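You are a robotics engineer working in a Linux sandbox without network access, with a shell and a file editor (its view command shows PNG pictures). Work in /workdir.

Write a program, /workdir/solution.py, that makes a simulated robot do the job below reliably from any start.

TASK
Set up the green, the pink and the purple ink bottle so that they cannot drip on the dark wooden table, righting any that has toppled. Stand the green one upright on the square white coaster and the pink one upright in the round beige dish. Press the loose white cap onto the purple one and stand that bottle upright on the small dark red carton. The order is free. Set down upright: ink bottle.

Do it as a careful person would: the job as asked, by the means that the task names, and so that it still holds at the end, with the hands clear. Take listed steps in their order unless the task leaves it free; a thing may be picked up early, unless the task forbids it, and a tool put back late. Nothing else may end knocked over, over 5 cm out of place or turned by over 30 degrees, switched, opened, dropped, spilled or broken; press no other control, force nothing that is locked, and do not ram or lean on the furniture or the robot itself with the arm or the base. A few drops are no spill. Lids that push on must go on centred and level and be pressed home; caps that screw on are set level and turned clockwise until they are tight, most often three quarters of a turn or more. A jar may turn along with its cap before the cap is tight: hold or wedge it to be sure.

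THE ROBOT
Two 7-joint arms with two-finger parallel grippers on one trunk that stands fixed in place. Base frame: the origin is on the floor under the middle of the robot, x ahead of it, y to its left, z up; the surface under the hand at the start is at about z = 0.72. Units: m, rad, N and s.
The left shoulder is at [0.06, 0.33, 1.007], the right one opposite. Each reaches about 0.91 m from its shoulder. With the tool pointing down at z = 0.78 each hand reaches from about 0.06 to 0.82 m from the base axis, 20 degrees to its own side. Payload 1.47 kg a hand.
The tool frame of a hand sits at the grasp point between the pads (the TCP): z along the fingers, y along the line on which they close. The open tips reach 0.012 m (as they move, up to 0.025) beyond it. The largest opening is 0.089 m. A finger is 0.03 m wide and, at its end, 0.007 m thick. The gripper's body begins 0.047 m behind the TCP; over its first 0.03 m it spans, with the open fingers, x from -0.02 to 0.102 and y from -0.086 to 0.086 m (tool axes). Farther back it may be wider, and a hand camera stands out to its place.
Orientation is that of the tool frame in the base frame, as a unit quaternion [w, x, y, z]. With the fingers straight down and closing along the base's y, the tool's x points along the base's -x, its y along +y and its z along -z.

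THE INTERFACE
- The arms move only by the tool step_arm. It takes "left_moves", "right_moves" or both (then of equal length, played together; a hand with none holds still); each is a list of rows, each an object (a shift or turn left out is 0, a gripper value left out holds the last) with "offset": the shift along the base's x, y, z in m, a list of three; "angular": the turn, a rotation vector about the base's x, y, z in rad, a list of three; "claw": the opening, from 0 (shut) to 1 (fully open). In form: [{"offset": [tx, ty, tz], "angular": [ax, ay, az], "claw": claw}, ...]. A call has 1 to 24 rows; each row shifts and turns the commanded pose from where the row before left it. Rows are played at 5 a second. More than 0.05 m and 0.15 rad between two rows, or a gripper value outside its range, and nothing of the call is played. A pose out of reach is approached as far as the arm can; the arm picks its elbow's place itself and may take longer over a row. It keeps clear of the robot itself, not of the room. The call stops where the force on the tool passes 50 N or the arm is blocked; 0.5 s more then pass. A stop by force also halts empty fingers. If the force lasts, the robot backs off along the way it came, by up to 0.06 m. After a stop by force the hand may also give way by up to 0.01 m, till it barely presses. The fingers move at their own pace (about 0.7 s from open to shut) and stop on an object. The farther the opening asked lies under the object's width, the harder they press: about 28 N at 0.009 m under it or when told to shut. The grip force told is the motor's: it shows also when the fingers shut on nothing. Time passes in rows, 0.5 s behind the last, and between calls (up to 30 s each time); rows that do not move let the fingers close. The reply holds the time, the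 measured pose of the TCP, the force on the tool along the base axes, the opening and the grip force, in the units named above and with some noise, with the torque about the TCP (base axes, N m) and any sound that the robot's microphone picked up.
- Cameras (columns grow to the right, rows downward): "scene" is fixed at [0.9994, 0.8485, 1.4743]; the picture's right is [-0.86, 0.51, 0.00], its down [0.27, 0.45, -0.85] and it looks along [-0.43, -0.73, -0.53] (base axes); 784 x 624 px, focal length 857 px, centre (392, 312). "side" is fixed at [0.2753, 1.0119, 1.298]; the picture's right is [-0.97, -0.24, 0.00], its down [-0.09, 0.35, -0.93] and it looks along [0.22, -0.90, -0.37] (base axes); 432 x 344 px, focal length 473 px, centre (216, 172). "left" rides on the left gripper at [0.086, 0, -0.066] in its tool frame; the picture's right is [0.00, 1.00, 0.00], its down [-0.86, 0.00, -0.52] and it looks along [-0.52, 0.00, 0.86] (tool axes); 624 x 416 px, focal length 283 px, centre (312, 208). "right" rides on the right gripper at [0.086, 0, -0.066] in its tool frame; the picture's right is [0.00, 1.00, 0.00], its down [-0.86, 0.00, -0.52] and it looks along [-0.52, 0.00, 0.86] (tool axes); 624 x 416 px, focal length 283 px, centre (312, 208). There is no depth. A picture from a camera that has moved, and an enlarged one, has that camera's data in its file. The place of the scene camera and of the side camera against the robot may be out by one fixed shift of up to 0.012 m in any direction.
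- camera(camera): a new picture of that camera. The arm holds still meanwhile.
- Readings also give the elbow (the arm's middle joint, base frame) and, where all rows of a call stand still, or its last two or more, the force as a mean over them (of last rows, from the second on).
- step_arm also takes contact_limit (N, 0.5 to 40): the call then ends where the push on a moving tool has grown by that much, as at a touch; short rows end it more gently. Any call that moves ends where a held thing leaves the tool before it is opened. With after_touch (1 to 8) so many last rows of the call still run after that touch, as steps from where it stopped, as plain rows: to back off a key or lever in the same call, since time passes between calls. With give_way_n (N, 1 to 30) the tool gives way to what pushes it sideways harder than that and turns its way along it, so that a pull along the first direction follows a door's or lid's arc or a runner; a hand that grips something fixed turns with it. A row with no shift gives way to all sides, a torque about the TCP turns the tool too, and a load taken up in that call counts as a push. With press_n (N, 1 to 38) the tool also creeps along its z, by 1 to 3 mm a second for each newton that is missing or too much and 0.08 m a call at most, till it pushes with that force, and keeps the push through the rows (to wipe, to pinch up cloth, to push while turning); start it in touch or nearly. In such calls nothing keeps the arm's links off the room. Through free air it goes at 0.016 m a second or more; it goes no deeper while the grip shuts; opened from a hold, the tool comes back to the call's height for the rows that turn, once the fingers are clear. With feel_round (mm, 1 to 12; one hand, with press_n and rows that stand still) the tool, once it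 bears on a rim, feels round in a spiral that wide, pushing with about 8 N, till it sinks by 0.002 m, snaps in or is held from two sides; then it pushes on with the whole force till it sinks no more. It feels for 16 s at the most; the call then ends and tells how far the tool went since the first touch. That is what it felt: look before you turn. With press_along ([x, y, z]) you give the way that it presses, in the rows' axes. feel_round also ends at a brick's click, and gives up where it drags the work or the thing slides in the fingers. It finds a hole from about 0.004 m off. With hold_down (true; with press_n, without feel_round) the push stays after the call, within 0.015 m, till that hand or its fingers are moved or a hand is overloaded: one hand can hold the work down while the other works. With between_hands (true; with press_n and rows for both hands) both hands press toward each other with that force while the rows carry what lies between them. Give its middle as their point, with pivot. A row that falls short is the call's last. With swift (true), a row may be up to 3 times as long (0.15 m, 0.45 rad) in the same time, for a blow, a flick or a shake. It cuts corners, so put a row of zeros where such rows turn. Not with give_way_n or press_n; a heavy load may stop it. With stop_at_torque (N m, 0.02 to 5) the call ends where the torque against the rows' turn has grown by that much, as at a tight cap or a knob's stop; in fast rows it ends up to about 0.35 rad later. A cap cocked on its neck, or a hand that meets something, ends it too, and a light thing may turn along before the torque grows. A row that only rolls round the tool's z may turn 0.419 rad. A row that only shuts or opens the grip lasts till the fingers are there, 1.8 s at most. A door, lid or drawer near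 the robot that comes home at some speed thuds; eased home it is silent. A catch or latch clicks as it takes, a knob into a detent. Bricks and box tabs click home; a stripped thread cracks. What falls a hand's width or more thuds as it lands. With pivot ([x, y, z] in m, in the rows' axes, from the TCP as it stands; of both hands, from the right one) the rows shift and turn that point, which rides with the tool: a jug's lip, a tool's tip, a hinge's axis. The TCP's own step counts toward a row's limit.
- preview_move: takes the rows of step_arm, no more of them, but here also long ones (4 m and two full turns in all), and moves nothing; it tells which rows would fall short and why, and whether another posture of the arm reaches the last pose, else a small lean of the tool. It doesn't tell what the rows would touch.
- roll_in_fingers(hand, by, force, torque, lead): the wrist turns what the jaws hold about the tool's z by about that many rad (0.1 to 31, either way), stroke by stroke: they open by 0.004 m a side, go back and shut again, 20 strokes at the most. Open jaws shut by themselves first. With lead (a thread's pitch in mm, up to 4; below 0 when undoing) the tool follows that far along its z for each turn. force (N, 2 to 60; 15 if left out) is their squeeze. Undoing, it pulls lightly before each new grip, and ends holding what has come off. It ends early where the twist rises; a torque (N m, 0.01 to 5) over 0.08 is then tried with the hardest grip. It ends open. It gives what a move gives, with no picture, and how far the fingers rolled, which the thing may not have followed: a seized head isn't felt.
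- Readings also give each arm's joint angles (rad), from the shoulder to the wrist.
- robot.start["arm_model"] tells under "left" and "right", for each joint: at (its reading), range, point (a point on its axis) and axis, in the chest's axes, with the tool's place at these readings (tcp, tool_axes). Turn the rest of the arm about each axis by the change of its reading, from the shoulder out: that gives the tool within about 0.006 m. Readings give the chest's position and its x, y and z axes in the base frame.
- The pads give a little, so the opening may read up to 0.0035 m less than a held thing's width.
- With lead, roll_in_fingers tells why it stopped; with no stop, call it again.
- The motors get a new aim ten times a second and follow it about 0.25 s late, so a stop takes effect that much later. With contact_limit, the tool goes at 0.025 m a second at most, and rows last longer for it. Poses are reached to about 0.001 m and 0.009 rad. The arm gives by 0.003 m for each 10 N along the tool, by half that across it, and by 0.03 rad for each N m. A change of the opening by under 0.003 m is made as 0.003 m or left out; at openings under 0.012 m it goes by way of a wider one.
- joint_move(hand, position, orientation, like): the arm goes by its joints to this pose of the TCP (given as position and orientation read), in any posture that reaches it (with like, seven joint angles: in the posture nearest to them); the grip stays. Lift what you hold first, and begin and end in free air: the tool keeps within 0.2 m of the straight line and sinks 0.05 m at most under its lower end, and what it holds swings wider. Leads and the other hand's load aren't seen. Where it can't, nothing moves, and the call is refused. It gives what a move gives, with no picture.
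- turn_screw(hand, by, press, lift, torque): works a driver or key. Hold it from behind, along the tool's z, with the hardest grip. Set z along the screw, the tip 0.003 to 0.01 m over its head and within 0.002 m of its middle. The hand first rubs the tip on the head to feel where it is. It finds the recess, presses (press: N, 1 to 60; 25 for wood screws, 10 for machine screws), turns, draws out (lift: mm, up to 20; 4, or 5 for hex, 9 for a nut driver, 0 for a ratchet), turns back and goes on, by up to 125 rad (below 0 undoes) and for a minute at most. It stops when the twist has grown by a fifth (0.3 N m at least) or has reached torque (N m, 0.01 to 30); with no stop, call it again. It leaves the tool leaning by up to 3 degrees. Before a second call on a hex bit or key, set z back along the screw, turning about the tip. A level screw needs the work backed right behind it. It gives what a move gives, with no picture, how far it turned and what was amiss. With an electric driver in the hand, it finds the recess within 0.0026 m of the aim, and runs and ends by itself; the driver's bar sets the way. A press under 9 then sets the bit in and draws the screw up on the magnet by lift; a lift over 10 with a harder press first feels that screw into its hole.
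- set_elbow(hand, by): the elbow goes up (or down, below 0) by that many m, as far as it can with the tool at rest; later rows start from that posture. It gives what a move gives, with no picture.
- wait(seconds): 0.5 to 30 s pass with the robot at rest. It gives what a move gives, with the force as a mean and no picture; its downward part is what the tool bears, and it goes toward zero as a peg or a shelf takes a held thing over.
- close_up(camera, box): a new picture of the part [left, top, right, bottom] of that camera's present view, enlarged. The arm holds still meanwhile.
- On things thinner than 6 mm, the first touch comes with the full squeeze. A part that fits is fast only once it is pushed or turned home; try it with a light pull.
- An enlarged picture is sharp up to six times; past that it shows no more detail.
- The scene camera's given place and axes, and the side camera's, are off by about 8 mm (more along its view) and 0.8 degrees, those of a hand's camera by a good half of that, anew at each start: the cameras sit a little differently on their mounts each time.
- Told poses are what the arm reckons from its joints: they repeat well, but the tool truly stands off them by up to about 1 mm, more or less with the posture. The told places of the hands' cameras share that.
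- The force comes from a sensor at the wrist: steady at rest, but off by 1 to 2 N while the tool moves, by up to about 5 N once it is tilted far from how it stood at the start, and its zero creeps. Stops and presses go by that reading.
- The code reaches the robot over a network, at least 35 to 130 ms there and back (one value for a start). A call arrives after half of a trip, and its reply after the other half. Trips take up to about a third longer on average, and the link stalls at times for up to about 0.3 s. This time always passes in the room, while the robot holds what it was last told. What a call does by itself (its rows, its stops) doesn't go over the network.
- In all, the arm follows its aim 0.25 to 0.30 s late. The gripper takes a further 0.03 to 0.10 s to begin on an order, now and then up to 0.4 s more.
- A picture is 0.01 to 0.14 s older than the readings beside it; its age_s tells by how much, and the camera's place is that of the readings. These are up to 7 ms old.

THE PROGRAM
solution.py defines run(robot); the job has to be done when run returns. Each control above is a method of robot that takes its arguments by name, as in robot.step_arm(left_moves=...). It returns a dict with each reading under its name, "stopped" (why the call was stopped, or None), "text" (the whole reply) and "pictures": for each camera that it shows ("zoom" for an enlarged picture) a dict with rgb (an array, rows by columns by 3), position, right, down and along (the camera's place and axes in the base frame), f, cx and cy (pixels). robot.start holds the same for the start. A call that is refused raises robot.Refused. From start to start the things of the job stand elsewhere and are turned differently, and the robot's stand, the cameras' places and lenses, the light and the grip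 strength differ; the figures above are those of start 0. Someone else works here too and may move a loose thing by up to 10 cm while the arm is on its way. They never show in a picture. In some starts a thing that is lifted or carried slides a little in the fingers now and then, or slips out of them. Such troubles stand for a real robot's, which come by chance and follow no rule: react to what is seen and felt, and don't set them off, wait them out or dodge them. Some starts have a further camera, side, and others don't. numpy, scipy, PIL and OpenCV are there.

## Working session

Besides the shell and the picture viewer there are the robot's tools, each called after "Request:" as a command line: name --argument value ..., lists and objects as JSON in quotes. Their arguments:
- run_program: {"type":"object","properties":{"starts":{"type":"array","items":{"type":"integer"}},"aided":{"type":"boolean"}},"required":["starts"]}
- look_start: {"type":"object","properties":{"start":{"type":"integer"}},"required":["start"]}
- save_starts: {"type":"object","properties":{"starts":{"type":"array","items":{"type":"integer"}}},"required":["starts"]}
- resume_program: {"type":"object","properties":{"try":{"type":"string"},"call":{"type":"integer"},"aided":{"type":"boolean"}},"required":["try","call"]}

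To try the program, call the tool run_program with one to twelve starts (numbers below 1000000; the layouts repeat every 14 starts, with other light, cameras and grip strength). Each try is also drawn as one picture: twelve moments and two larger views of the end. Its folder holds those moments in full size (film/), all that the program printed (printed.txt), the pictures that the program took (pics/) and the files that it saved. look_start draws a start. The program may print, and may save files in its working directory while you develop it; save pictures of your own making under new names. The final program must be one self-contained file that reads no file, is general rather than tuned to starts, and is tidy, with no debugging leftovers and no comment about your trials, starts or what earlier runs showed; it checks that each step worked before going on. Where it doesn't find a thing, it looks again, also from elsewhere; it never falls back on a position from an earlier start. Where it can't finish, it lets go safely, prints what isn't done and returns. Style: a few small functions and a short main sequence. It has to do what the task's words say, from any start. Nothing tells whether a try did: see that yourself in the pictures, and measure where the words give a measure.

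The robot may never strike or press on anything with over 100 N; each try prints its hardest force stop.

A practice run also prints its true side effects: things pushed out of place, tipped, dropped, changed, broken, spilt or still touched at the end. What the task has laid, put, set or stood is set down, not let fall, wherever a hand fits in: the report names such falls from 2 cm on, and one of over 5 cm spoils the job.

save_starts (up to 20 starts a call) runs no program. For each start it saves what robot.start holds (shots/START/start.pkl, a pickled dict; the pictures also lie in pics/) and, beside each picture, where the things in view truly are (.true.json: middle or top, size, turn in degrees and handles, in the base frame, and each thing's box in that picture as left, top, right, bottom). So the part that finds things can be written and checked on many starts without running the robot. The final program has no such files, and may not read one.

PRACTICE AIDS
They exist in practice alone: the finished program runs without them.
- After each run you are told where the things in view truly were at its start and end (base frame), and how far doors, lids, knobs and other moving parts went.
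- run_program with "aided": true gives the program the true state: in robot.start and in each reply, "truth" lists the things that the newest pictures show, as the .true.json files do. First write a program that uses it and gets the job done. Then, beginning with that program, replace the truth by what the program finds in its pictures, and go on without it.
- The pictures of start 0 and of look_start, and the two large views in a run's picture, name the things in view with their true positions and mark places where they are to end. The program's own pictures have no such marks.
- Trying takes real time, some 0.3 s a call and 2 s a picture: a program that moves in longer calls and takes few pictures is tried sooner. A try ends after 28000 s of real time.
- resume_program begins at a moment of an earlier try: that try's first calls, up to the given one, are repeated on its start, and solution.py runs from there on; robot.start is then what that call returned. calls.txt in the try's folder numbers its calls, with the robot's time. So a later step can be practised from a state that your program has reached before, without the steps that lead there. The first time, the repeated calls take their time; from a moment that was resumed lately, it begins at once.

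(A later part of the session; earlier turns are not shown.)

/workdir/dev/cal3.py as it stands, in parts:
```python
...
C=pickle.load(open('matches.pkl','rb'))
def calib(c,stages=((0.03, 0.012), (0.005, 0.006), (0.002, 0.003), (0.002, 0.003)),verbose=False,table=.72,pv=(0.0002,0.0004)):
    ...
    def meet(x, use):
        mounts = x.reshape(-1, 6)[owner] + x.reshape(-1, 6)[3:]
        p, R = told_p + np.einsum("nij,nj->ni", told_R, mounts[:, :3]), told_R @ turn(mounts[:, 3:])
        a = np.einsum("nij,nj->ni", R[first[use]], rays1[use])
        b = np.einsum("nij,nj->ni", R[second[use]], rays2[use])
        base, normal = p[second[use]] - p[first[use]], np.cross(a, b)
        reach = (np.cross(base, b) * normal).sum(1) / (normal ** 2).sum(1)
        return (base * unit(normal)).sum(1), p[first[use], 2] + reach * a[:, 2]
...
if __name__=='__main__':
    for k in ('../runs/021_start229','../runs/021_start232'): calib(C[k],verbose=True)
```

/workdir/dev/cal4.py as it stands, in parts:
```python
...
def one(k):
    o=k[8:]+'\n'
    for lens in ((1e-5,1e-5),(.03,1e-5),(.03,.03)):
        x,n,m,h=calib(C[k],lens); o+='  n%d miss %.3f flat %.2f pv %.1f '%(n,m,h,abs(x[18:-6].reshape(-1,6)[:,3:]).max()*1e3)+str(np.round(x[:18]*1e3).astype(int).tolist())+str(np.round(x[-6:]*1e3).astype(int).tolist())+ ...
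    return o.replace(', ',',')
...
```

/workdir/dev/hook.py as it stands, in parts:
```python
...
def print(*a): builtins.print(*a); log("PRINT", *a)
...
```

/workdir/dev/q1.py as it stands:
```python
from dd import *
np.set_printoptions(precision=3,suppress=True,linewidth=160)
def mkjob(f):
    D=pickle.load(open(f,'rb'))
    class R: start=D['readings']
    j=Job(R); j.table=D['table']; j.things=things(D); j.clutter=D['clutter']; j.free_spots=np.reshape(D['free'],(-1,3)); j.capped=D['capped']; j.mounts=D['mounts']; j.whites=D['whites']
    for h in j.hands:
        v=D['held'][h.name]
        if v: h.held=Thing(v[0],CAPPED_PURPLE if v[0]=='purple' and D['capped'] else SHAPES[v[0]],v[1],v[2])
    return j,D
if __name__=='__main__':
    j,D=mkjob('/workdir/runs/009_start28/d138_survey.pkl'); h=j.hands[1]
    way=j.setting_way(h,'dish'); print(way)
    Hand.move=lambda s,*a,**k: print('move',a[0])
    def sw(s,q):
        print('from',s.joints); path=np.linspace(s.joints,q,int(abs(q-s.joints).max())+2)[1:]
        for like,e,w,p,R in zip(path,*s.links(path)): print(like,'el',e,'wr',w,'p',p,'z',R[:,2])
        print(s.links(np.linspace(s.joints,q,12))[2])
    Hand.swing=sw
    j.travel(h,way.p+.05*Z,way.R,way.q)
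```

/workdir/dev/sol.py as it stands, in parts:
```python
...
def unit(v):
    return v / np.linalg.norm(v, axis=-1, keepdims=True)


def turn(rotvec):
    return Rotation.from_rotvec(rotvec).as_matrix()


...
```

```bash
cd /workdir/dev && cat > cal5.py <<'E'
from cal3 import *
import sys
k='../runs/'+sys.argv[1]; c=C[k]
for pv in ((0.0002,0.0004),(0.00002,0.00004),(0.003,0.006)):
    x,level=calib(c,pv=pv); M=x.reshape(-1,6); owner=[["left","right","scene"].index(n) for n in c['cams']]
    print(pv,np.round(M[:3]*1e3).astype(int).tolist())
    if pv[0]>.001:
        for i,o in enumerate(owner): print(i,c['cams'][i],np.round((M[o]+M[3+i])*1e3,1))
    mounts=M[owner]+M[3:]; p=c['p']+np.einsum('nij,nj->ni',c['R'],mounts[:,:3]); R=c['R']@turn(mounts[:,3:])
    f,s,r1,r2,_=c['pairs']; a=np.einsum('nij,nj->ni',R[f],r1); b=np.einsum('nij,nj->ni',R[s],r2); base=p[s]-p[f]; n=np.cross(a,b)
    miss=(base*unit(n)).sum(1); reach=(np.cross(base,b)*n).sum(1)/(n**2).sum(1); P=p[f]+reach[:,None]*a
    ok=(abs(miss)<.002)&(abs(P[:,2]-.72)<.012)
    print('inl',ok.sum(),'miss %.3f'%(np.median(abs(miss[ok]))*1e3))
    print('\n'.join(' '.join(('%3d:%+4.1f'%(m.sum(),(np.median(P[m,2])-.72)*1e3) if (m:=ok&(f==i)&(s==j)).sum()>4 else '   .    ') for j in range(1,11)) for i in range(10)))
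E
OMP_NUM_THREADS=1 python cal5.py 021_start229; for i in 013 017 023 026; do cat ../runs/021_start229/pics/${i}_left.json; echo; done
```

```text
(0.0002, 0.0004) [[5, 4, 16, 4, 7, -3], [3, -3, -3, 6, -1, -1], [2, 5, -2, 3, 10, 2]]
inl 2011 miss 0.367
 10:-0.3  50:-0.5  17:-1.0  18:-0.2  30:-0.1  24:+0.1    .       5:-0.6   7:-0.7  18:-0.3
   .      19:-0.8  13:-0.8   5:-0.3    .      13:-0.2    .      12:+0.2  38:+0.9   9:-0.5
   .        .      56:-0.0  72:-0.1  86:+0.0 125:-0.3  21:-0.4  35:-0.8  21:-1.0  78:-0.2
   .        .        .      73:-0.5  32:+0.3  40:+0.2  68:+0.7  20:-0.5   7:-1.0 122:-0.1
   .        .        .        .      78:+0.2  34:-0.1  25:-0.5  20:-0.5  10:-0.8 149:-0.0
   .        .        .        .        .      63:+0.1   6:+0.1  11:-0.6   9:-0.6  85:+0.4
   .        .        .        .        .        .      12:+0.4  81:-0.7  39:-0.6  67:-0.3
   .        .        .        .        .        .        .      17:-0.4    .      30:-0.4
   .        .        .        .        .        .        .        .      81:-0.7  27:-0.7
   .        .        .        .        .        .        .        .        .      13:-0.8
(2e-05, 4e-05) [[4, 5, 15, 7, 8, 2], [3, -3, -4, 7, -2, 4], [1, 8, -3, 5, 12, 8]]
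inl 1972 miss 0.437
 10:+1.0  46:-0.3  17:-0.5  19:+0.0  27:+1.5  24:-0.6    .        .       7:-0.5  18:-0.2
   .      19:-0.0  12:-0.7   5:-0.1    .      13:-0.2    .      12:+0.3  38:+0.6   9:-0.2
   .        .      54:+0.6  70:+0.0  85:+0.7 123:+0.4  21:+0.4  35:-0.1  21:-0.7  78:-0.0
   .        .        .      72:+0.1  32:+1.2  40:+0.6  66:+3.6  20:-0.1   7:-0.7 121:+0.5
   .        .        .        .      79:+0.1  33:+0.2  25:+0.5  18:+0.0  10:-0.4 141:+0.5
   .        .        .        .        .      63:+0.4   6:+0.8  11:-0.0   9:-0.4  86:+1.0
   .        .        .        .        .        .      11:+0.1  80:+0.2  39:-0.4  67:+0.3
   .        .        .        .        .        .        .      16:-0.7    .      26:+1.2
   .        .        .        .        .        .        .        .      80:+0.1  26:-0.1
   .        .        .        .        .        .        .        .        .      12:-0.6
(0.003, 0.006) [[101, -19, 445, 0, 0, 0], [-96, -14, 416, 0, 0, 0], [-15, 91, 879, 0, 0, 0]]
0 left [-163.   -19.   448.6    0.     0.    -0. ]
1 right [252.6  -2.9 416.6   0.    0.    0. ]
2 left [ 68.5 -18.6 415.5   0.    0.   -0. ]
3 left [109.6 133.4 391.7   0.    0.   -0. ]
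4 left [ 104.8 -112.5  461.8    0.     0.    -0. ]
5 left [ 177.1 -115.8  476.9    0.     0.    -0. ]
6 right [-60.2 -17.2 413.5   0.   -0.    0. ]
7 right [-101.1  135.1  391.     0.    -0.     0. ]
8 right [-102.8 -104.6  457.     0.    -0.    -0. ]
9 right [-168.  -111.2  473.9    0.    -0.     0. ]
10 scene [-15.4  92.2 880.    0.   -0.    0. ]
inl 15359 miss 0.000
357:-0.1 338:-0.1 258:-0.1 297:-0.1 321:-0.1 259:-0.1 223:-0.1 237:-0.1 257:-0.1 266:-0.1
   .     288:-0.1 257:-0.1 253:-0.1 217:-0.1 240:-0.1 231:-0.1 222:-0.1 338:-0.1 248:-0.1
   .        .     238:-0.1 312:-0.1 337:-0.1 411:-0.1 180:-0.1 236:-0.1 214:-0.1 348:-0.1
   .        .        .     295:-0.1 191:-0.1 195:-0.1 298:-0.1 187:-0.1 169:-0.1 311:-0.1
   .        .        .        .     411:-0.1 285:-0.1 297:-0.1 374:-0.1 275:-0.1 487:-0.1
   .        .        .        .        .     396:-0.1 318:-0.1 313:-0.1 293:-0.1 398:-0.1
   .        .        .        .        .        .     177:-0.1 267:-0.1 208:-0.1 267:-0.1
   .        .        .        .        .        .        .     151:-0.1 139:-0.1 212:-0.1
   .        .        .        .        .        .        .        .     418:-0.1 314:-0.1
   .        .        .        .        .        .        .        .        .     330:-0.1
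{"position": [0.5354, 0.0667, 1.1344], "right": [-0.0922, -0.9957, 0.0009], "down": [-0.995, 0.0921, -0.0382], "along": [0.038, -0.0043, -0.9993], "f": 282.9, "cx": 312.0, "cy": 208.0, "age_s": 0.045}
{"position": [0.7747, 0.0715, 1.0843], "right": [-0.1677, -0.9858, 0.0034], "down": [-0.9725, 0.166, 0.1631], "along": [-0.1614, 0.024, -0.9867], "f": 282.9, "cx": 312.0, "cy": 208.0, "age_s": 0.042}
{"position": [0.619, 0.2802, 1.1104], "right": [-0.9853, -0.1707, -0.0034], "down": [-0.158, 0.9192, -0.3608], "along": [0.0647, -0.3549, -0.9327], "f": 282.9, "cx": 312.0, "cy": 208.0, "age_s": 0.034}
{"position": [0.4553, 0.2859, 1.1394], "right": [-0.5746, -0.8184, -0.0026], "down": [-0.7791, 0.5479, -0.3046], "along": [0.2508, -0.173, -0.9525], "f": 282.9, "cx": 312.0, "cy": 208.0, "age_s": 0.041}
```

```bash
cd /workdir/dev && cat > cal5.py <<'E'
from cal3 import *
import sys
k='../runs/'+sys.argv[1]; c=C[k]
x,level=calib(c); M=x.reshape(-1,6); owner=[["left","right","scene"].index(n) for n in c['cams']]
mounts=M[owner]+M[3:]; p=c['p']+np.einsum('nij,nj->ni',c['R'],mounts[:,:3]); R=c['R']@turn(mounts[:,3:])
f,s,r1,r2,_=c['pairs']
def ground(i,r,p,R):
    a=np.einsum('nij,nj->ni',R[i],r); return p[i]+a*((.72-p[i][:,2])/a[:,2])[:,None]
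A,B=ground(f,r1,p,R),ground(s,r2,p,R); ok=np.linalg.norm(A-B,axis=1)<.004
print('ground inliers',ok.sum(),'median',np.median(np.linalg.norm(A-B,axis=1)[ok])*1e3)
f,s,r1,r2=f[ok],s[ok],r1[ok],r2[ok]
for pv in ((.0002,.0004),(.00001,.00001),(.002,.004)):
    prior = np.repeat([0.004, 0.008] * 2 + [0.012, 0.015] + list(pv) * len(owner), 3)
    def res(x):
        M=x.reshape(-1,6); m=M[owner]+M[3:]; p=c['p']+np.einsum('nij,nj->ni',c['R'],m[:,:3]); R=c['R']@turn(m[:,3:])
        return np.r_[(ground(f,r1,p,R)-ground(s,r2,p,R))[:,:2].ravel()/.001,x/prior]
    o=least_squares(res,x*0,loss='soft_l1',x_scale=prior); M=o.x.reshape(-1,6)
    print(pv,'cost %.0f'%o.cost,np.round(M[:3]*1e3).astype(int).tolist())
    if pv[0]>.001:
        for i,o in enumerate(owner): print(i,c['cams'][i],np.round((M[o]+M[3+i])*1e3,1))
E
OMP_NUM_THREADS=1 python cal5.py 021_start229;  OMP_NUM_THREADS=1 python cal5.py 020_start217; OMP_NUM_THREADS=1 python cal5.py 021_start232
```

```text
ground inliers 2048 median 0.8170863216278618
(0.0002, 0.0004) cost 1136 [[5, 3, 14, 3, 7, -2], [3, -3, -5, 6, -1, 1], [1, 3, -5, 0, 12, 2]]
(1e-05, 1e-05) cost 3146 [[4, 4, 15, 7, 9, 2], [4, -4, -5, 5, -4, 5], [2, 4, -6, 1, 11, 7]]
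(0.002, 0.004) cost 917 [[39, -6, 173, 1, 8, -2], [-34, -8, 152, 5, -2, 0], [-6, 36, 321, -1, 13, 0]]
0 left [-56.3  -5.1 174.4   6.8   9.9  -2.5]
1 right [ 96.6  -3.1 152.3   4.9   0.6   1.7]
2 left [ 26.8  -5.5 162.6  -1.6   2.9  -6.2]
3 left [ 42.9  50.4 154.2  -4.6   0.6  -4.2]
4 left [ 40.7 -38.4 178.6   1.   12.5  -0.7]
5 left [ 68.1 -41.2 183.9   3.9  14.2   0. ]
6 right [-22.   -8.8 150.2   7.2  -2.5   0.3]
7 right [-36.6  46.9 141.7   4.9  -2.9  -0.1]
8 right [-36.2 -42.3 166.9   4.9  -1.5  -0.8]
9 right [-61.6 -45.1 172.8   5.4  -2.4  -0.4]
10 scene [ -5.9  36.6 321.5  -0.6  13.7   0.2]
ground inliers 1437 median 1.4348072952459114
(0.0002, 0.0004) cost 1505 [[1, -1, 8, -2, -1, 9], [2, -3, -2, -3, -5, -5], [1, -9, 13, 14, 3, -10]]
(1e-05, 1e-05) cost 2039 [[1, -2, 6, -5, -3, 9], [5, -1, -4, 1, -11, -4], [-3, -10, 10, 15, 7, -12]]
(0.002, 0.004) cost 1047 [[67, -14, 307, -2, -1, 9], [-68, -13, 308, -4, -6, -5], [-35, 107, 593, 13, 2, -9]]
0 left [-106.3  -14.5  308.1   -1.5   -1.2    9.6]
1 right [ 91.4  12.4 340.9  -4.5  -6.   -3. ]
2 left [ 40.  -13.3 280.9  -0.3  -2.1   9.3]
3 left [ 69.5  90.6 265.   -2.   -2.3  10. ]
4 left [ 69.2 -70.7 310.5  -2.8   1.4   8.2]
5 left [114.7 -74.7 322.8  -1.4  -1.5   9. ]
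6 right [-45.3 -13.7 277.8  -5.   -3.1  -2.8]
7 right [-72.7  88.8 261.9  -6.2  -5.9  -4. ]
8 right [-69.8 -75.4 308.8   1.4  -5.7  -7.5]
9 right [-118.2  -80.5  319.1   -3.2  -10.5   -8.4]
10 scene [-35.  107.  593.2  13.6   2.2  -9.2]
ground inliers 1973 median 1.009321534384895
(0.0002, 0.0004) cost 1414 [[-3, 2, -2, -2, 1, 1], [4, -3, 12, -5, -2, 2], [3, 3, 14, -5, 5, -12]]
(1e-05, 1e-05) cost 1584 [[-4, 1, -3, -3, 2, 1], [5, -3, 11, -6, -3, 2], [3, 3, 13, -5, 5, -12]]
(0.002, 0.004) cost 1051 [[59, -15, 265, -2, 0, 3], [-60, -17, 283, -5, -2, 4], [-12, 102, 559, -4, 6, -10]]
0 left [-136.5  -14.4  233.1   -0.9    0.6    4. ]
1 right [130.3   8.4 284.5  -5.4  -1.1   6.2]
2 left [ 38.  -15.2 265.7  -2.1   0.2   3.2]
3 left [ 64.9  81.8 250.3  -3.2  -0.2   2.9]
4 left [ 60.3 -67.  294.4  -2.9   0.8   3.1]
5 left [105.8 -75.2 306.2  -2.1   1.2   2.6]
6 right [-41.1 -17.9 270.1  -5.   -1.1   3.9]
7 right [-66.8  80.9 254.9  -6.2  -2.7   2.4]
8 right [-60.8 -72.9 299.4  -5.4  -3.1   3. ]
9 right [-108.2  -79.1  311.2   -5.3   -2.9    4.3]
10 scene [-12.2 102.6 559.8  -4.6   6.1 -10.7]
```

```bash
cd /workdir/dev && for s in 228 236; do echo == $s; grep -n -B9 "PRINT Looking again: the .* hand was stopped" ../runs/021_start$s/log.txt | grep -v "^[0-9]*- *[0-9.]*     " | cut -c1-200; done
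```

```text
== 228
223- 361.0 SET_DOWN
224- 361.0   #369 step_ l 2 [0.7899, 0.1263, 0.9601] F [-0.4, 0.1, -0.8] w 0.0271 q [0.3, 0.9, 0.0, 0.8, -0.2, 1.1, 0.7]  el [0.31, 0.25, 1.15]  
225- 365.6   #373 joint l 0 [0.8183, 0.1452, 0.96] F [-0.4, 0.5, -0.6] w 0.0271 q [0.2, 1.0, 0.1, 0.6, -0.2, 1.2, 0.3] dq 0.04 el [0.33, 0.26, 1.11]  
226- 367.2   #377 step_ l 3 [0.8193, 0.1461, 0.8862] F [-0.1, 0.2, 0.7] w 0.0271 q [0.2, 1.0, 0.1, 0.9, -0.2, 0.9, 0.3]  el [0.33, 0.27, 1.12]  stopped in row 3 (left hand): the force on the tool chan
227: 371.8 PRINT Looking again: the left hand was stopped: stopped in row 3 (left hand): the force on the tool changed by as much as was asked; the commanded pose now lies on the row's line, as far al
--
241- 379.8 SET_DOWN
242- 379.8   #388 step_ l 1 [0.8184, 0.1457, 0.9452] F [-0.3, 0.5, -0.1] w 0.0271 q [0.2, 1.0, 0.1, 0.6, -0.2, 1.2, 0.3]  el [0.33, 0.26, 1.11]  
243- 385.5   #392 joint l 0 [0.7883, 0.1589, 0.9448] F [-0.4, 0.0, -0.6] w 0.0271 q [0.3, 0.8, -0.0, 1.1, -0.1, 0.9, 0.3] dq 0.00 el [0.3, 0.27, 1.18]  
244- 387.3   #396 joint l 0 [0.8189, 0.1458, 0.9595] F [-0.6, 0.0, -0.5] w 0.0271 q [0.3, 1.0, -0.0, 0.6, -0.1, 1.2, 0.3] dq 0.06 el [0.33, 0.26, 1.11]  
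245- 389.1   #400 step_ l 3 [0.8189, 0.146, 0.8859] F [-0.1, 0.5, 1.1] w 0.0271 q [0.2, 1.0, 0.0, 0.8, -0.2, 0.9, 0.3]  el [0.33, 0.26, 1.12]  stopped in row 3 (left hand): the force on the tool chang
246: 393.9 PRINT Looking again: the left hand was stopped: stopped in row 3 (left hand): the force on the tool changed by as much as was asked; the commanded pose now lies on the row's line, as far al
== 236
207- 358.8   #346 step_ r 1 [0.7731, -0.0905, 0.8875] F [0.1, -0.3, -0.6] w 0.0268 q [0.2, 0.8, 0.2, 1.2, -0.1, 0.8, -0.2]  el [0.31, -0.27, 1.16]  
208- 360.5 refit carton p[0.7753, -0.0896, 0.7201] a[0.0, 0.0, 1.0] 
209- 360.5 gain 0.447 [-2.6, -1.5, -5.5] deg 6
210- 360.5 load purple p[0.7721, -0.0919, 0.8004] a[0.09, 0.06, 0.99]  CHANGED [1.0, 0.0, 6.6]
211- 360.5   #352 step_ r 2 [0.7682, -0.0933, 0.8925] F [-0.3, -0.3, -0.5] w 0.0268 q [0.2, 0.7, 0.2, 1.4, -0.0, 0.6, -0.2]  el [0.29, -0.28, 1.19]  
212- 362.6 refit carton p[0.7755, -0.0902, 0.7201] a[0.0, 0.0, 1.0] 
213- 362.6 gain 0.021 [-1.4, -0.8, -1.0] deg 1
214- 362.6 load purple p[0.7756, -0.0891, 0.8058] a[-0.0, -0.0, 1.0]  
215- 362.6   #358 step_ r 1 [0.768, -0.0941, 0.8874] F [0.0, 0.0, -0.7] w 0.0268 q [0.2, 0.8, 0.2, 1.4, -0.0, 0.6, -0.2]  el [0.29, -0.28, 1.18]  stopped in row 1 (right hand): the force on the tool c
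216: 365.1 PRINT Looking again: the right hand was stopped: stopped in row 1 (right hand): the force on the tool changed by as much as was asked; the commanded pose now lies on the row's line, as far 
--
233- 377.5   #376 step_ r 1 [0.7683, -0.0935, 0.892] F [0.1, -0.2, -0.8] w 0.0268 q [0.2, 0.7, 0.1, 1.4, 0.1, 0.6, -0.3]  el [0.29, -0.27, 1.19]  
234- 379.0 refit carton p[0.7756, -0.0897, 0.7201] a[0.0, 0.0, 1.0] 
235- 379.0 gain 0.060 [-3.3, -1.9, -1.7] deg 3
236- 379.0 load purple p[0.7722, -0.0913, 0.8036] a[0.04, 0.03, 1.0]  CHANGED [-1.7, 0.0, 1.1]
237- 379.0   #382 step_ r 1 [0.7675, -0.0945, 0.8923] F [-0.1, -0.3, -0.7] w 0.0268 q [0.2, 0.7, 0.1, 1.4, 0.1, 0.5, -0.3]  el [0.28, -0.27, 1.19]  
238- 380.9 refit carton p[0.7755, -0.0904, 0.7201] a[0.0, 0.0, 1.0] 
239- 380.9 gain 0.039 [0.2, 0.1, 1.4] deg 0
240- 380.9 load purple p[0.7747, -0.0898, 0.8042] a[0.01, -0.0, 1.0]  
241- 380.9   #388 step_ r 1 [0.7686, -0.0942, 0.8871] F [0.0, -0.1, 0.4] w 0.0268 q [0.2, 0.7, 0.1, 1.4, 0.1, 0.5, -0.3]  el [0.29, -0.27, 1.19]  stopped in row 1 (right hand): the force on the tool c
242: 383.3 PRINT Looking again: the right hand was stopped: stopped in row 1 (right hand): the force on the tool changed by as much as was asked; the commanded pose now lies on the row's line, as far 
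--
257- 392.0 SET_DOWN
258- 392.0   #402 joint r 0 [0.7683, -0.0949, 0.9016] F [-0.2, -0.1, -0.4] w 0.0268 q [0.2, 0.7, 0.1, 1.4, 0.1, 0.5, -0.3] dq 0.03 el [0.28, -0.27, 1.2]  
259- 395.6   #406 step_ r 1 [0.7672, -0.0954, 0.8915] F [0.0, -0.3, -0.5] w 0.0268 q [0.2, 0.7, 0.1, 1.4, 0.1, 0.5, -0.3]  el [0.28, -0.27, 1.19]  
260- 397.2 refit carton p[0.7756, -0.0899, 0.7201] a[0.0, 0.0, 1.0] 
261- 397.2 gain 0.016 [-1.0, -0.6, 1.4] deg 0
262- 397.2 load purple p[0.7744, -0.0907, 0.8034] a[0.01, -0.0, 1.0]  
263- 397.2   #412 step_ r 1 [0.7676, -0.0945, 0.8865] F [-0.5, -0.5, 0.6] w 0.0268 q [0.2, 0.7, 0.1, 1.4, 0.1, 0.5, -0.3]  el [0.29, -0.27, 1.19]  stopped in row 1 (right hand): the force on the tool 
264: 399.6 PRINT Looking again: the right hand was stopped: stopped in row 1 (right hand): the force on the tool changed by as much as was asked; the commanded pose now lies on the row's line, as far 
```

```bash
cd /workdir/dev && sed -n '200,215p;264,330p' ../runs/021_start236/log.txt | grep -v "^ *[0-9.]*     " | cut -c1-150; echo; sed -n '212,300p' ../runs/021_start228/log.txt | grep -v "^ *[0-9.]*     " | cut -c1-150 | tail -42; sed -n '357,360p' ../runs/021_start236/calls.txt | cut -c1-600
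```

```text
 346.2   #324 joint r 0 [0.5045, -0.1165, 0.8582] F [0.3, -0.4, -0.7] w 0.0272 q [-0.3, 0.1, 0.7, 2.4, 0.0, 0.3, -0.1] dq 0.04 el [0.14, -0.32, 1.29] 
 348.2   #325 joint r 0 [0.5366, -0.1201, 0.9158] F [0.1, -0.3, -0.8] w 0.0272 q [-0.9, 0.1, 1.3, 2.3, -0.1, 0.5, -0.1] dq 0.05 el [0.13, -0.33, 1.3] 
 349.7   #329 joint r 0 [0.5666, -0.1156, 0.9163] F [-0.1, 0.0, -0.6] w 0.0272 q [-0.3, 0.2, 0.7, 2.2, 0.1, 0.5, -0.2] dq 0.03 el [0.15, -0.32, 1.29] 
 351.9   #330 joint r 0 [0.5961, -0.1124, 0.9152] F [-0.2, -0.1, -0.7] w 0.0272 q [0.2, 0.2, 0.2, 2.1, 0.1, 0.5, -0.3] dq 0.00 el [0.17, -0.3, 1.28]  
 353.3   #334 joint r 0 [0.6558, -0.1057, 0.9446] F [0.0, -0.3, -1.0] w 0.0272 q [0.2, 0.4, 0.2, 1.8, 0.1, 0.7, -0.3] dq 0.06 el [0.2, -0.29, 1.26]  
 355.0   #338 joint r 0 [0.7148, -0.0988, 0.8993] F [0.1, -0.2, -0.8] w 0.0272 q [0.1, 0.6, 0.2, 1.5, -0.1, 0.7, -0.2] dq 0.01 el [0.27, -0.29, 1.22] 
 356.9   #342 joint r 0 [0.7744, -0.091, 0.8994] F [-0.1, -0.3, -0.9] w 0.0272 q [0.2, 0.8, 0.2, 1.1, -0.1, 0.8, -0.2] dq 0.01 el [0.31, -0.27, 1.16] 
 358.8   #346 step_ r 1 [0.7731, -0.0905, 0.8875] F [0.1, -0.3, -0.6] w 0.0268 q [0.2, 0.8, 0.2, 1.2, -0.1, 0.8, -0.2]  el [0.31, -0.27, 1.16]  
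 360.5 refit carton p[0.7753, -0.0896, 0.7201] a[0.0, 0.0, 1.0] 
 360.5 gain 0.447 [-2.6, -1.5, -5.5] deg 6
 360.5 load purple p[0.7721, -0.0919, 0.8004] a[0.09, 0.06, 0.99]  CHANGED [1.0, 0.0, 6.6]
 360.5   #352 step_ r 2 [0.7682, -0.0933, 0.8925] F [-0.3, -0.3, -0.5] w 0.0268 q [0.2, 0.7, 0.2, 1.4, -0.0, 0.6, -0.2]  el [0.29, -0.28, 1.19]  
 362.6 refit carton p[0.7755, -0.0902, 0.7201] a[0.0, 0.0, 1.0] 
 362.6 gain 0.021 [-1.4, -0.8, -1.0] deg 1
 362.6 load purple p[0.7756, -0.0891, 0.8058] a[-0.0, -0.0, 1.0]  
 362.6   #358 step_ r 1 [0.768, -0.0941, 0.8874] F [0.0, 0.0, -0.7] w 0.0268 q [0.2, 0.8, 0.2, 1.4, -0.0, 0.6, -0.2]  el [0.29, -0.28, 1.18]  stopped 
 399.6 PRINT Looking again: the right hand was stopped: stopped in row 1 (right hand): the force on the tool changed by as much as was asked; the comm
 399.6 BACK_OFF
 399.6   #413 step_ r 2 [0.7674, -0.0946, 0.9264] F [-0.2, -0.3, -0.9] w 0.0268 q [0.2, 0.7, 0.1, 1.4, 0.1, 0.6, -0.3]  el [0.28, -0.28, 1.2]  
 400.7   #415 step_ l 1 [0.4497, 0.2901, 1.0302] F [0.0, -0.1, 0.5] w 0.02 q [-0.5, -0.8, 0.3, 2.7, 1.2, 0.8, -1.5]  el [-0.08, 0.24, 1.25]  
 401.7   #416 joint l 0 [0.5301, 0.2906, 1.0149] F [-0.1, 0.0, 0.1] w 0.02 q [-0.2, -0.2, -0.1, 2.3, 0.9, 1.1, -1.8] dq 0.02 el [0.06, 0.33, 1.31]  
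 403.3   #417 joint l 0 [0.6087, 0.291, 1.0006] F [-0.3, 0.0, 0.6] w 0.02 q [-0.6, 0.4, 0.4, 1.7, 0.8, 1.4, -2.0] dq 0.01 el [0.19, 0.4, 1.27]  
 404.7   #419 joint l 0 [0.5293, 0.2904, 1.015] F [-0.4, -0.2, 0.1] w 0.02 q [-1.2, -0.2, 0.8, 2.2, 1.1, 1.2, -1.9] dq 0.05 el [0.08, 0.28, 1.3]  
 406.6   #420 joint l 0 [0.4496, 0.2901, 1.0299] F [-0.7, -0.2, 0.1] w 0.02 q [-0.5, -0.8, 0.3, 2.7, 1.2, 0.8, -1.5] dq 0.05 el [-0.08, 0.24, 1.25]  
 408.3 vacated? dish False [[0.03, 0.41], [0.25, 0.26], [0.35, 0.3], [0.08, 0.43]]
 408.3 SURVEY table 0.7201 undone ['purple']
 408.3 PUT_ASIDE
 408.3   #426 joint r 0 [0.7059, -0.0768, 0.8998] F [-0.1, -0.5, -0.9] w 0.0268 q [0.0, 0.6, 0.3, 1.7, 0.1, 0.5, -0.4] dq 0.01 el [0.26, -0.3, 1.23]  
 414.8   #430 joint r 0 [0.6445, -0.0598, 0.8968] F [-0.2, -0.5, -0.9] w 0.0268 q [-0.2, 0.5, 0.6, 1.9, 0.1, 0.4, -0.5] dq 0.01 el [0.24, -0.33, 1.24]
 416.6   #434 joint r 0 [0.5841, -0.0429, 0.8833] F [0.0, -0.2, -0.7] w 0.0268 q [-0.3, 0.4, 0.8, 2.1, 0.2, 0.3, -0.7] dq 0.01 el [0.22, -0.34, 1.26] 
 418.2   #438 joint r 0 [0.5233, -0.0261, 0.8426] F [0.0, -0.3, -1.0] w 0.0268 q [-0.4, 0.5, 1.0, 2.3, 0.1, 0.2, -0.8] dq 0.01 el [0.22, -0.36, 1.25] 
 419.8   #442 joint r 0 [0.4628, -0.0089, 0.8429] F [-0.4, -0.4, -0.9] w 0.0268 q [-0.5, 0.4, 1.1, 2.4, 0.1, 0.2, -0.9] dq 0.02 el [0.2, -0.36, 1.27] 
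 421.3   #443 step_ r 20 [0.4628, -0.0081, 0.8297] F [-0.3, -0.4, 0.7] w 0.0268 q [-0.5, 0.4, 1.0, 2.4, 0.1, 0.2, -0.9]  el [0.21, -0.35, 1.26]  stopp
 423.3   #444 step_ r 1 [0.4629, -0.0082, 0.8297] F [-0.1, -0.4, 0.0] w 0.0492 q [-0.5, 0.4, 1.0, 2.4, 0.1, 0.2, -0.9]  el [0.21, -0.35, 1.26]  
 424.5   #445 step_ r 3 [0.4538, -0.0414, 0.8904] F [-0.2, -0.7, -0.2] w 0.0492 q [-1.1, 0.3, 1.6, 2.5, 0.2, 0.3, -1.0]  el [0.15, -0.38, 1.29]  
 425.8   #446 step_ r 2 [0.4538, -0.0434, 0.9604] F [0.1, -0.3, -0.2] w 0.0492 q [-1.4, 0.4, 2.0, 2.4, 0.0, 0.5, -0.8]  el [0.12, -0.41, 1.29]  
 427.0   #447 joint r 0 [0.4525, -0.1246, 0.9838] F [0.1, -0.4, -0.3] w 0.0492 q [-0.7, -0.2, 1.0, 2.1, 0.4, 1.2, -0.9] dq 0.06 el [0.07, -0.28, 1.3] 
 428.9   #448 joint r 0 [0.4513, -0.2078, 1.0066] F [-0.1, -0.3, -0.4] w 0.0492 q [-0.6, -0.4, 0.7, 2.3, 0.5, 1.2, -0.9] dq 0.06 el [0.01, -0.26, 1.29
 430.3   #449 joint r 0 [0.4497, -0.2899, 1.0304] F [0.1, 0.1, -0.2] w 0.0492 q [-0.5, -0.8, 0.3, 2.7, 1.2, 0.8, -1.5] dq 0.05 el [-0.08, -0.24, 1.25]
 431.9   #450 step_ l 1 [0.45, 0.2899, 1.03] F [-0.6, -0.4, 0.1] w 0.02 q [-0.5, -0.8, 0.3, 2.7, 1.2, 0.8, -1.5]  el [-0.08, 0.24, 1.25]  
 432.8   #451 joint l 0 [0.4636, 0.2387, 1.0306] F [-0.6, -0.2, 0.4] w 0.02 q [-0.4, -0.6, 0.4, 2.5, 0.8, 0.8, -0.9] dq 0.04 el [-0.06, 0.26, 1.27]  
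 434.3   #452 joint l 0 [0.4767, 0.1871, 1.0305] F [-0.4, 0.1, 0.7] w 0.02 q [-0.2, -0.5, 0.5, 2.4, 0.4, 0.8, -0.3] dq 0.03 el [-0.03, 0.29, 1.29]  
 435.8   #453 joint l 0 [0.4909, 0.1354, 1.0303] F [-0.6, -0.3, 0.4] w 0.02 q [-0.0, -0.3, 0.4, 2.3, 0.0, 0.7, 0.3] dq 0.01 el [0.01, 0.31, 1.3]  
 437.4   #454 joint l 0 [0.5044, 0.0843, 1.0299] F [-0.3, 0.0, 0.6] w 0.02 q [0.1, -0.2, 0.4, 2.3, -0.3, 0.6, 0.8] dq 0.00 el [0.03, 0.31, 1.3]  
 438.8   #456 joint l 0 [0.6202, 0.0794, 1.0105] F [-0.7, -0.5, 0.5] w 0.02 q [0.4, 0.2, 0.0, 1.9, -0.2, 0.7, 0.5] dq 0.01 el [0.15, 0.29, 1.29]  
 440.2   #457 joint l 0 [0.7345, 0.0746, 0.989] F [-0.7, -0.2, 0.7] w 0.02 q [0.3, 0.6, 0.2, 1.2, -0.2, 1.0, 0.3] dq 0.02 el [0.26, 0.26, 1.21]  
 441.8   #459 joint l 0 [0.7105, 0.1247, 0.9924] F [-1.1, 0.2, 0.6] w 0.02 q [0.1, 0.6, 0.2, 1.2, 0.0, 1.1, -0.2] dq 0.00 el [0.26, 0.29, 1.22]  
 443.5   #460 joint l 0 [0.6862, 0.1732, 0.9951] F [-0.2, 0.1, 0.8] w 0.02 q [0.2, 0.5, -0.1, 1.3, 0.5, 1.2, -0.8] dq 0.02 el [0.25, 0.3, 1.24]  
 445.0   #461 joint l 0 [0.6617, 0.2227, 0.9977] F [-0.4, -0.1, 0.5] w 0.02 q [0.2, 0.4, -0.3, 1.5, 0.8, 1.3, -1.4] dq 0.04 el [0.23, 0.31, 1.25]  
 446.7   #462 joint l 0 [0.6373, 0.2713, 0.9999] F [-0.7, 0.0, 0.6] w 0.02 q [0.0, 0.3, -0.3, 1.8, 1.1, 1.3, -2.0] dq 0.04 el [0.19, 0.34, 1.27]  
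 448.2   #464 joint l 0 [0.543, 0.2805, 1.0149] F [-0.4, 0.0, 0.3] w 0.02 q [0.2, -0.2, -0.4, 2.3, 1.2, 1.0, -1.9] dq 0.01 el [0.06, 0.35, 1.3]  
 450.0   #465 joint l 0 [0.45, 0.29, 1.0295] F [-0.7, -0.4, 0.7] w 0.02 q [-0.5, -0.8, 0.3, 2.7, 1.2, 0.8, -1.5] dq 0.04 el [-0.08, 0.24, 1.25]  
 451.7   #467 step_ r 1 [0.4501, -0.2902, 1.0301] F [0.1, -0.1, -0.1] w 0.02 q [-0.5, -0.8, 0.3, 2.7, 1.2, 0.8, -1.5]  el [-0.08, -0.24, 1.26]  
 453.1   #468 joint r 0 [0.4641, -0.238, 1.0313] F [0.5, -0.4, 0.1] w 0.02 q [-0.2, -0.6, 0.3, 2.6, 0.7, 0.8, -0.8] dq 0.00 el [-0.06, -0.29, 1.28]  
 454.7   #469 joint r 0 [0.4769, -0.1872, 1.0302] F [0.0, -0.6, -0.2] w 0.02 q [-0.2, -0.5, 0.5, 2.4, 0.4, 0.8, -0.3] dq 0.03 el [-0.03, -0.28, 1.29] 
 456.1   #470 joint r 0 [0.4905, -0.1354, 1.0302] F [-0.2, 0.0, -0.7] w 0.02 q [-0.0, -0.3, 0.4, 2.3, 0.0, 0.7, 0.3] dq 0.01 el [0.0, -0.31, 1.3]  
 457.6   #471 joint r 0 [0.5045, -0.0838, 1.0296] F [-0.2, -0.3, 0.0] w 0.02 q [0.1, -0.2, 0.4, 2.3, -0.4, 0.6, 0.8] dq 0.00 el [0.03, -0.31, 1.3]  
 459.1   #473 joint r 0 [0.6189, -0.0796, 1.0105] F [0.0, 0.2, -0.1] w 0.02 q [0.4, 0.2, 0.1, 1.9, -0.2, 0.7, 0.5] dq 0.02 el [0.15, -0.29, 1.29]  
 461.3   #474 joint r 0 [0.7342, -0.0746, 0.9909] F [-0.1, 0.0, -0.1] w 0.02 q [0.3, 0.6, 0.2, 1.2, -0.2, 1.0, 0.3] dq 0.02 el [0.26, -0.26, 1.21]  
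 462.9   #476 joint r 0 [0.7101, -0.1238, 0.9933] F [0.2, 0.0, -0.1] w 0.02 q [0.1, 0.6, 0.2, 1.2, 0.0, 1.1, -0.2] dq 0.00 el [0.26, -0.29, 1.22]  
 465.2   #477 joint r 0 [0.6856, -0.1733, 0.9953] F [-0.1, -0.2, -0.2] w 0.02 q [0.2, 0.5, -0.1, 1.3, 0.5, 1.2, -0.8] dq 0.03 el [0.25, -0.3, 1.24]  
 466.7   #478 joint r 0 [0.6617, -0.2216, 0.9977] F [-0.2, -0.2, -0.5] w 0.02 q [0.2, 0.4, -0.3, 1.5, 0.8, 1.3, -1.4] dq 0.04 el [0.22, -0.31, 1.25]  
 468.2   #479 joint r 0 [0.6377, -0.2703, 1.0003] F [-0.2, -0.1, -0.3] w 0.02 q [0.0, 0.3, -0.3, 1.8, 1.1, 1.3, -2.0] dq 0.03 el [0.19, -0.34, 1.27]  
 469.8   #481 joint r 0 [0.544, -0.2797, 1.0152] F [-0.2, -0.2, -0.1] w 0.02 q [0.2, -0.2, -0.4, 2.3, 1.2, 1.0, -1.9] dq 0.01 el [0.06, -0.35, 1.3]  
 471.5   #482 joint r 0 [0.4493, -0.2897, 1.0298] F [-0.3, -0.1, -0.3] w 0.02 q [-0.5, -0.8, 0.3, 2.7, 1.2, 0.8, -1.5] dq 0.05 el [-0.08, -0.24, 1.25]
 473.1 SURVEY table 0.7201 undone ['purple']
 473.1 PLAN purple right cost 2.3 a65 h64 hd0/-15 gap30/29
 473.1 taking purple right cost 2.3 a65 h64 hd0/-15 gap30/29
 473.1   #485 joint r 0 [0.4407, -0.2411, 1.0187] F [-0.1, 0.0, 0.1] w 0.02 q [-0.6, -0.4, 0.6, 2.3, 0.5, 1.3, -0.7] dq 0.02 el [0.01, -0.26, 1.29]  
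 495.2   #486 joint r 0 [0.4314, -0.1944, 1.0073] F [-0.2, 0.2, -0.3] w 0.02 q [-0.3, 0.1, 0.7, 1.8, -0.1, 1.7, 0.0] dq 0.02 el [0.14, -0.32, 1.29]  
 497.6   #487 joint r 0 [0.4223, -0.1467, 0.9954] F [-0.3, 0.2, -0.1] w 0.02 q [0.1, 0.4, 0.7, 1.6, -0.5, 2.0, 0.4] dq 0.01 el [0.21, -0.28, 1.26]  
 499.0   #488 joint r 0 [0.4143, -0.0998, 0.9833] F [-0.1, 0.2, -0.7] w 0.02 q [0.1, 0.4, 0.9, 1.8, -0.8, 1.9, 0.7] dq 0.03 el [0.2, -0.27, 1.26]  

 402.1 SURVEY table 0.7201 undone ['purple']
 402.1 PUT_ASIDE
 402.1   #411 step_ l 1 [0.8188, 0.1453, 0.9604] F [-0.6, 0.4, 0.1] w 0.0271 q [0.2, 1.1, 0.0, 0.6, -0.1, 1.2, 0.3]  el [0.33, 0.26, 1.1]  
 409.8   #415 joint l 0 [0.7657, 0.1162, 0.9453] F [-0.5, 0.3, -0.1] w 0.0271 q [0.3, 0.7, 0.0, 1.1, -0.2, 0.9, 0.4] dq 0.03 el [0.29, 0.26, 1.19]  
 411.7   #419 joint l 0 [0.7128, 0.0871, 0.8405] F [-0.6, 0.3, -0.1] w 0.0267 q [0.4, 0.7, -0.1, 1.5, -0.1, 0.6, 0.5] dq 0.00 el [0.27, 0.24, 1.2]  
 413.4   #423 joint l 0 [0.6603, 0.0575, 0.8404] F [-0.5, 0.0, -0.2] w 0.0267 q [0.4, 0.6, 0.0, 1.7, -0.3, 0.6, 0.7] dq 0.00 el [0.25, 0.25, 1.22]  
 415.1 vacated? pink False [[0.0, 0.0], [0.13, 0.44], [0.17, 0.41]]
 415.1   #427 joint l 0 [0.6076, 0.029, 0.8407] F [-0.6, 0.1, -0.1] w 0.0267 q [0.6, 0.5, -0.0, 1.9, -0.3, 0.5, 0.8] dq 0.00 el [0.22, 0.23, 1.24]  
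 416.5   #431 joint l 0 [0.5564, -0.0006, 0.829] F [0.0, 0.8, 3.8] w 0.0267 q [0.8, 0.4, -0.2, 2.0, -0.3, 0.5, 0.9] dq 0.01 el [0.19, 0.22, 1.25]  
 418.0   #435 joint l 0 [0.5042, -0.0296, 0.8279] F [0.3, 0.6, 3.7] w 0.0267 q [1.0, 0.4, -0.3, 2.1, -0.3, 0.4, 1.0] dq 0.01 el [0.16, 0.2, 1.26]  
 419.5   #436 step_ l 20 [0.5034, -0.0298, 0.828] F [-0.3, 0.4, 0.8] w 0.0267 q [1.0, 0.4, -0.3, 2.1, -0.3, 0.4, 1.0]  el [0.16, 0.2, 1.26]  stopped i
 420.6   #437 step_ l 1 [0.5033, -0.0298, 0.8279] F [-0.5, 0.3, 0.4] w 0.0492 q [1.0, 0.4, -0.3, 2.1, -0.3, 0.4, 1.0]  el [0.16, 0.2, 1.26]  
 421.6   #438 step_ l 3 [0.4777, -0.0297, 0.8934] F [-0.6, 0.2, 0.5] w 0.0492 q [1.1, 0.2, -0.3, 2.1, -0.3, 0.6, 1.0]  el [0.13, 0.24, 1.28]  
 422.9   #439 step_ l 2 [0.4784, -0.0295, 0.9602] F [-0.7, 0.3, 0.1] w 0.0492 q [1.1, 0.1, -0.3, 2.0, -0.3, 0.8, 1.0]  el [0.11, 0.26, 1.29]  
 424.0   #440 joint l 0 [0.4707, 0.0504, 0.9777] F [-0.6, 0.1, 0.5] w 0.0492 q [0.3, -0.1, 0.3, 2.2, 0.1, 0.8, 0.4] dq 0.02 el [0.08, 0.31, 1.3]  
 425.7   #441 joint l 0 [0.4638, 0.1304, 0.9954] F [-0.4, 0.2, 0.5] w 0.0492 q [0.3, -0.3, 0.1, 2.4, 0.4, 0.8, -0.2] dq 0.01 el [0.02, 0.34, 1.3]  
 427.4   #442 joint l 0 [0.4568, 0.2103, 1.0122] F [-0.5, 0.0, 0.7] w 0.0492 q [-0.2, -0.5, 0.3, 2.6, 0.9, 0.8, -0.9] dq 0.01 el [-0.04, 0.3, 1.29]  
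 429.0   #443 joint l 0 [0.4506, 0.2901, 1.0305] F [-0.6, 0.0, 0.7] w 0.0492 q [-0.5, -0.8, 0.3, 2.7, 1.2, 0.8, -1.5] dq 0.05 el [-0.08, 0.24, 1.25]  
 430.5   #444 step_ l 1 [0.4507, 0.2899, 1.0303] F [-0.5, 0.1, 0.7] w 0.0201 q [-0.5, -0.8, 0.3, 2.7, 1.2, 0.8, -1.5]  el [-0.08, 0.24, 1.25]  
 431.5   #445 joint l 0 [0.4645, 0.237, 1.0301] F [-0.5, 0.3, 0.6] w 0.0201 q [-0.2, -0.6, 0.3, 2.5, 0.7, 0.8, -0.8] dq 0.01 el [-0.05, 0.29, 1.28]  
 433.1   #446 joint l 0 [0.478, 0.1831, 1.0307] F [-0.5, 0.3, 0.5] w 0.0201 q [-0.1, -0.4, 0.3, 2.4, 0.3, 0.8, -0.2] dq 0.01 el [-0.02, 0.31, 1.29]  
 434.6   #447 joint l 0 [0.4912, 0.1307, 1.0307] F [-0.5, 0.3, 0.9] w 0.0201 q [0.2, -0.3, 0.3, 2.3, -0.1, 0.8, 0.4] dq 0.01 el [0.02, 0.32, 1.3]  
 436.1   #448 joint l 0 [0.5047, 0.0776, 1.0296] F [-0.4, 0.3, 0.5] w 0.0201 q [0.2, -0.2, 0.4, 2.2, -0.4, 0.7, 0.9] dq 0.02 el [0.04, 0.31, 1.3]  
 437.5   #450 joint l 0 [0.611, 0.0864, 1.0098] F [-0.4, 0.2, 0.6] w 0.0201 q [0.4, 0.1, 0.0, 1.9, -0.2, 0.7, 0.5] dq 0.03 el [0.14, 0.29, 1.29]  
 439.7   #451 joint l 0 [0.7176, 0.0951, 0.9903] F [-0.5, 0.2, 0.8] w 0.0201 q [0.2, 0.5, 0.2, 1.4, -0.2, 0.9, 0.2] dq 0.00 el [0.25, 0.28, 1.23]  
 441.3   #453 joint l 0 [0.6905, 0.1454, 0.9919] F [-0.4, 0.2, 0.3] w 0.0201 q [0.2, 0.5, 0.1, 1.4, 0.1, 1.1, -0.3] dq 0.01 el [0.24, 0.29, 1.24]  
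 442.8   #454 joint l 0 [0.6647, 0.1952, 0.9948] F [-0.4, 0.2, 0.7] w 0.0201 q [0.1, 0.4, 0.0, 1.5, 0.4, 1.2, -0.8] dq 0.00 el [0.23, 0.32, 1.25]  
 445.0   #455 joint l 0 [0.6386, 0.2454, 0.9976] F [-0.4, 0.0, 0.5] w 0.0201 q [0.1, 0.3, -0.2, 1.6, 0.7, 1.3, -1.4] dq 0.03 el [0.21, 0.33, 1.27]  
 446.5   #456 joint l 0 [0.6115, 0.2963, 1.0] F [-0.4, 0.1, 0.6] w 0.0201 q [-0.1, 0.2, -0.2, 1.8, 1.0, 1.3, -2.0] dq 0.04 el [0.18, 0.35, 1.28]  
 448.0   #458 joint l 0 [0.5308, 0.2934, 1.0144] F [-0.2, 0.0, 0.8] w 0.0201 q [-0.2, -0.2, -0.0, 2.3, 1.1, 1.0, -1.9] dq 0.01 el [0.06, 0.33, 1.3]  
 449.5   #459 joint l 0 [0.45, 0.2895, 1.0294] F [-0.2, 0.0, 0.6] w 0.0201 q [-0.5, -0.8, 0.3, 2.7, 1.2, 0.8, -1.5] dq 0.05 el [-0.08, 0.24, 1.25]  
 451.0   #461 step_ r 1 [0.4502, -0.29, 1.0301] F [3.5, 1.4, 0.2] w 0.0205 q [-0.5, -0.8, 0.3, 2.7, 1.2, 0.8, -1.5]  el [-0.08, -0.24, 1.26]  
 452.0   #462 joint r 0 [0.4643, -0.2373, 1.0305] F [2.2, 1.1, -0.1] w 0.0205 q [-0.2, -0.6, 0.3, 2.5, 0.7, 0.8, -0.8] dq 0.01 el [-0.05, -0.29, 1.28]
 453.6   #463 joint r 0 [0.4772, -0.1838, 1.03] F [1.5, 0.7, -0.1] w 0.0205 q [-0.1, -0.4, 0.3, 2.4, 0.3, 0.8, -0.2] dq 0.02 el [-0.02, -0.31, 1.29]  
 455.1   #464 joint r 0 [0.4912, -0.1309, 1.03] F [1.1, 0.6, -0.1] w 0.0205 q [0.2, -0.3, 0.3, 2.3, -0.1, 0.8, 0.4] dq 0.01 el [0.02, -0.32, 1.3]  
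 456.6   #465 joint r 0 [0.5049, -0.0775, 1.0295] F [1.8, 0.4, -0.4] w 0.0205 q [0.2, -0.2, 0.4, 2.2, -0.4, 0.7, 0.9] dq 0.01 el [0.05, -0.31, 1.3]  
 458.0   #467 joint r 0 [0.612, -0.0863, 1.0095] F [1.2, 0.6, -0.5] w 0.0205 q [0.4, 0.1, 0.0, 1.9, -0.2, 0.7, 0.5] dq 0.03 el [0.15, -0.29, 1.29]  
 459.4   #468 joint r 0 [0.7186, -0.0946, 0.9903] F [1.0, 0.9, -0.1] w 0.0205 q [0.2, 0.5, 0.2, 1.4, -0.2, 0.9, 0.2] dq 0.00 el [0.25, -0.28, 1.23]  
 460.8   #470 joint r 0 [0.6915, -0.1451, 0.9925] F [0.3, 0.1, 0.1] w 0.0205 q [0.2, 0.5, 0.1, 1.4, 0.1, 1.1, -0.3] dq 0.01 el [0.24, -0.29, 1.24]  
 462.3   #471 joint r 0 [0.6649, -0.1956, 0.9946] F [1.0, 0.4, 0.5] w 0.0205 q [0.1, 0.4, 0.0, 1.5, 0.4, 1.2, -0.8] dq 0.02 el [0.23, -0.32, 1.25]  
 463.7   #472 joint r 0 [0.6378, -0.246, 0.9978] F [1.8, 0.9, 0.7] w 0.0205 q [0.1, 0.3, -0.2, 1.6, 0.7, 1.3, -1.4] dq 0.03 el [0.21, -0.33, 1.27]  
 465.2   #473 joint r 0 [0.6117, -0.2966, 1.0007] F [3.5, 1.8, 1.3] w 0.0205 q [-0.1, 0.2, -0.2, 1.8, 1.0, 1.3, -2.0] dq 0.04 el [0.18, -0.35, 1.28]  
357 363.5 s close_up
358 365.1 s step_arm
359 366.2 s step_arm
360 366.3 s camera
```

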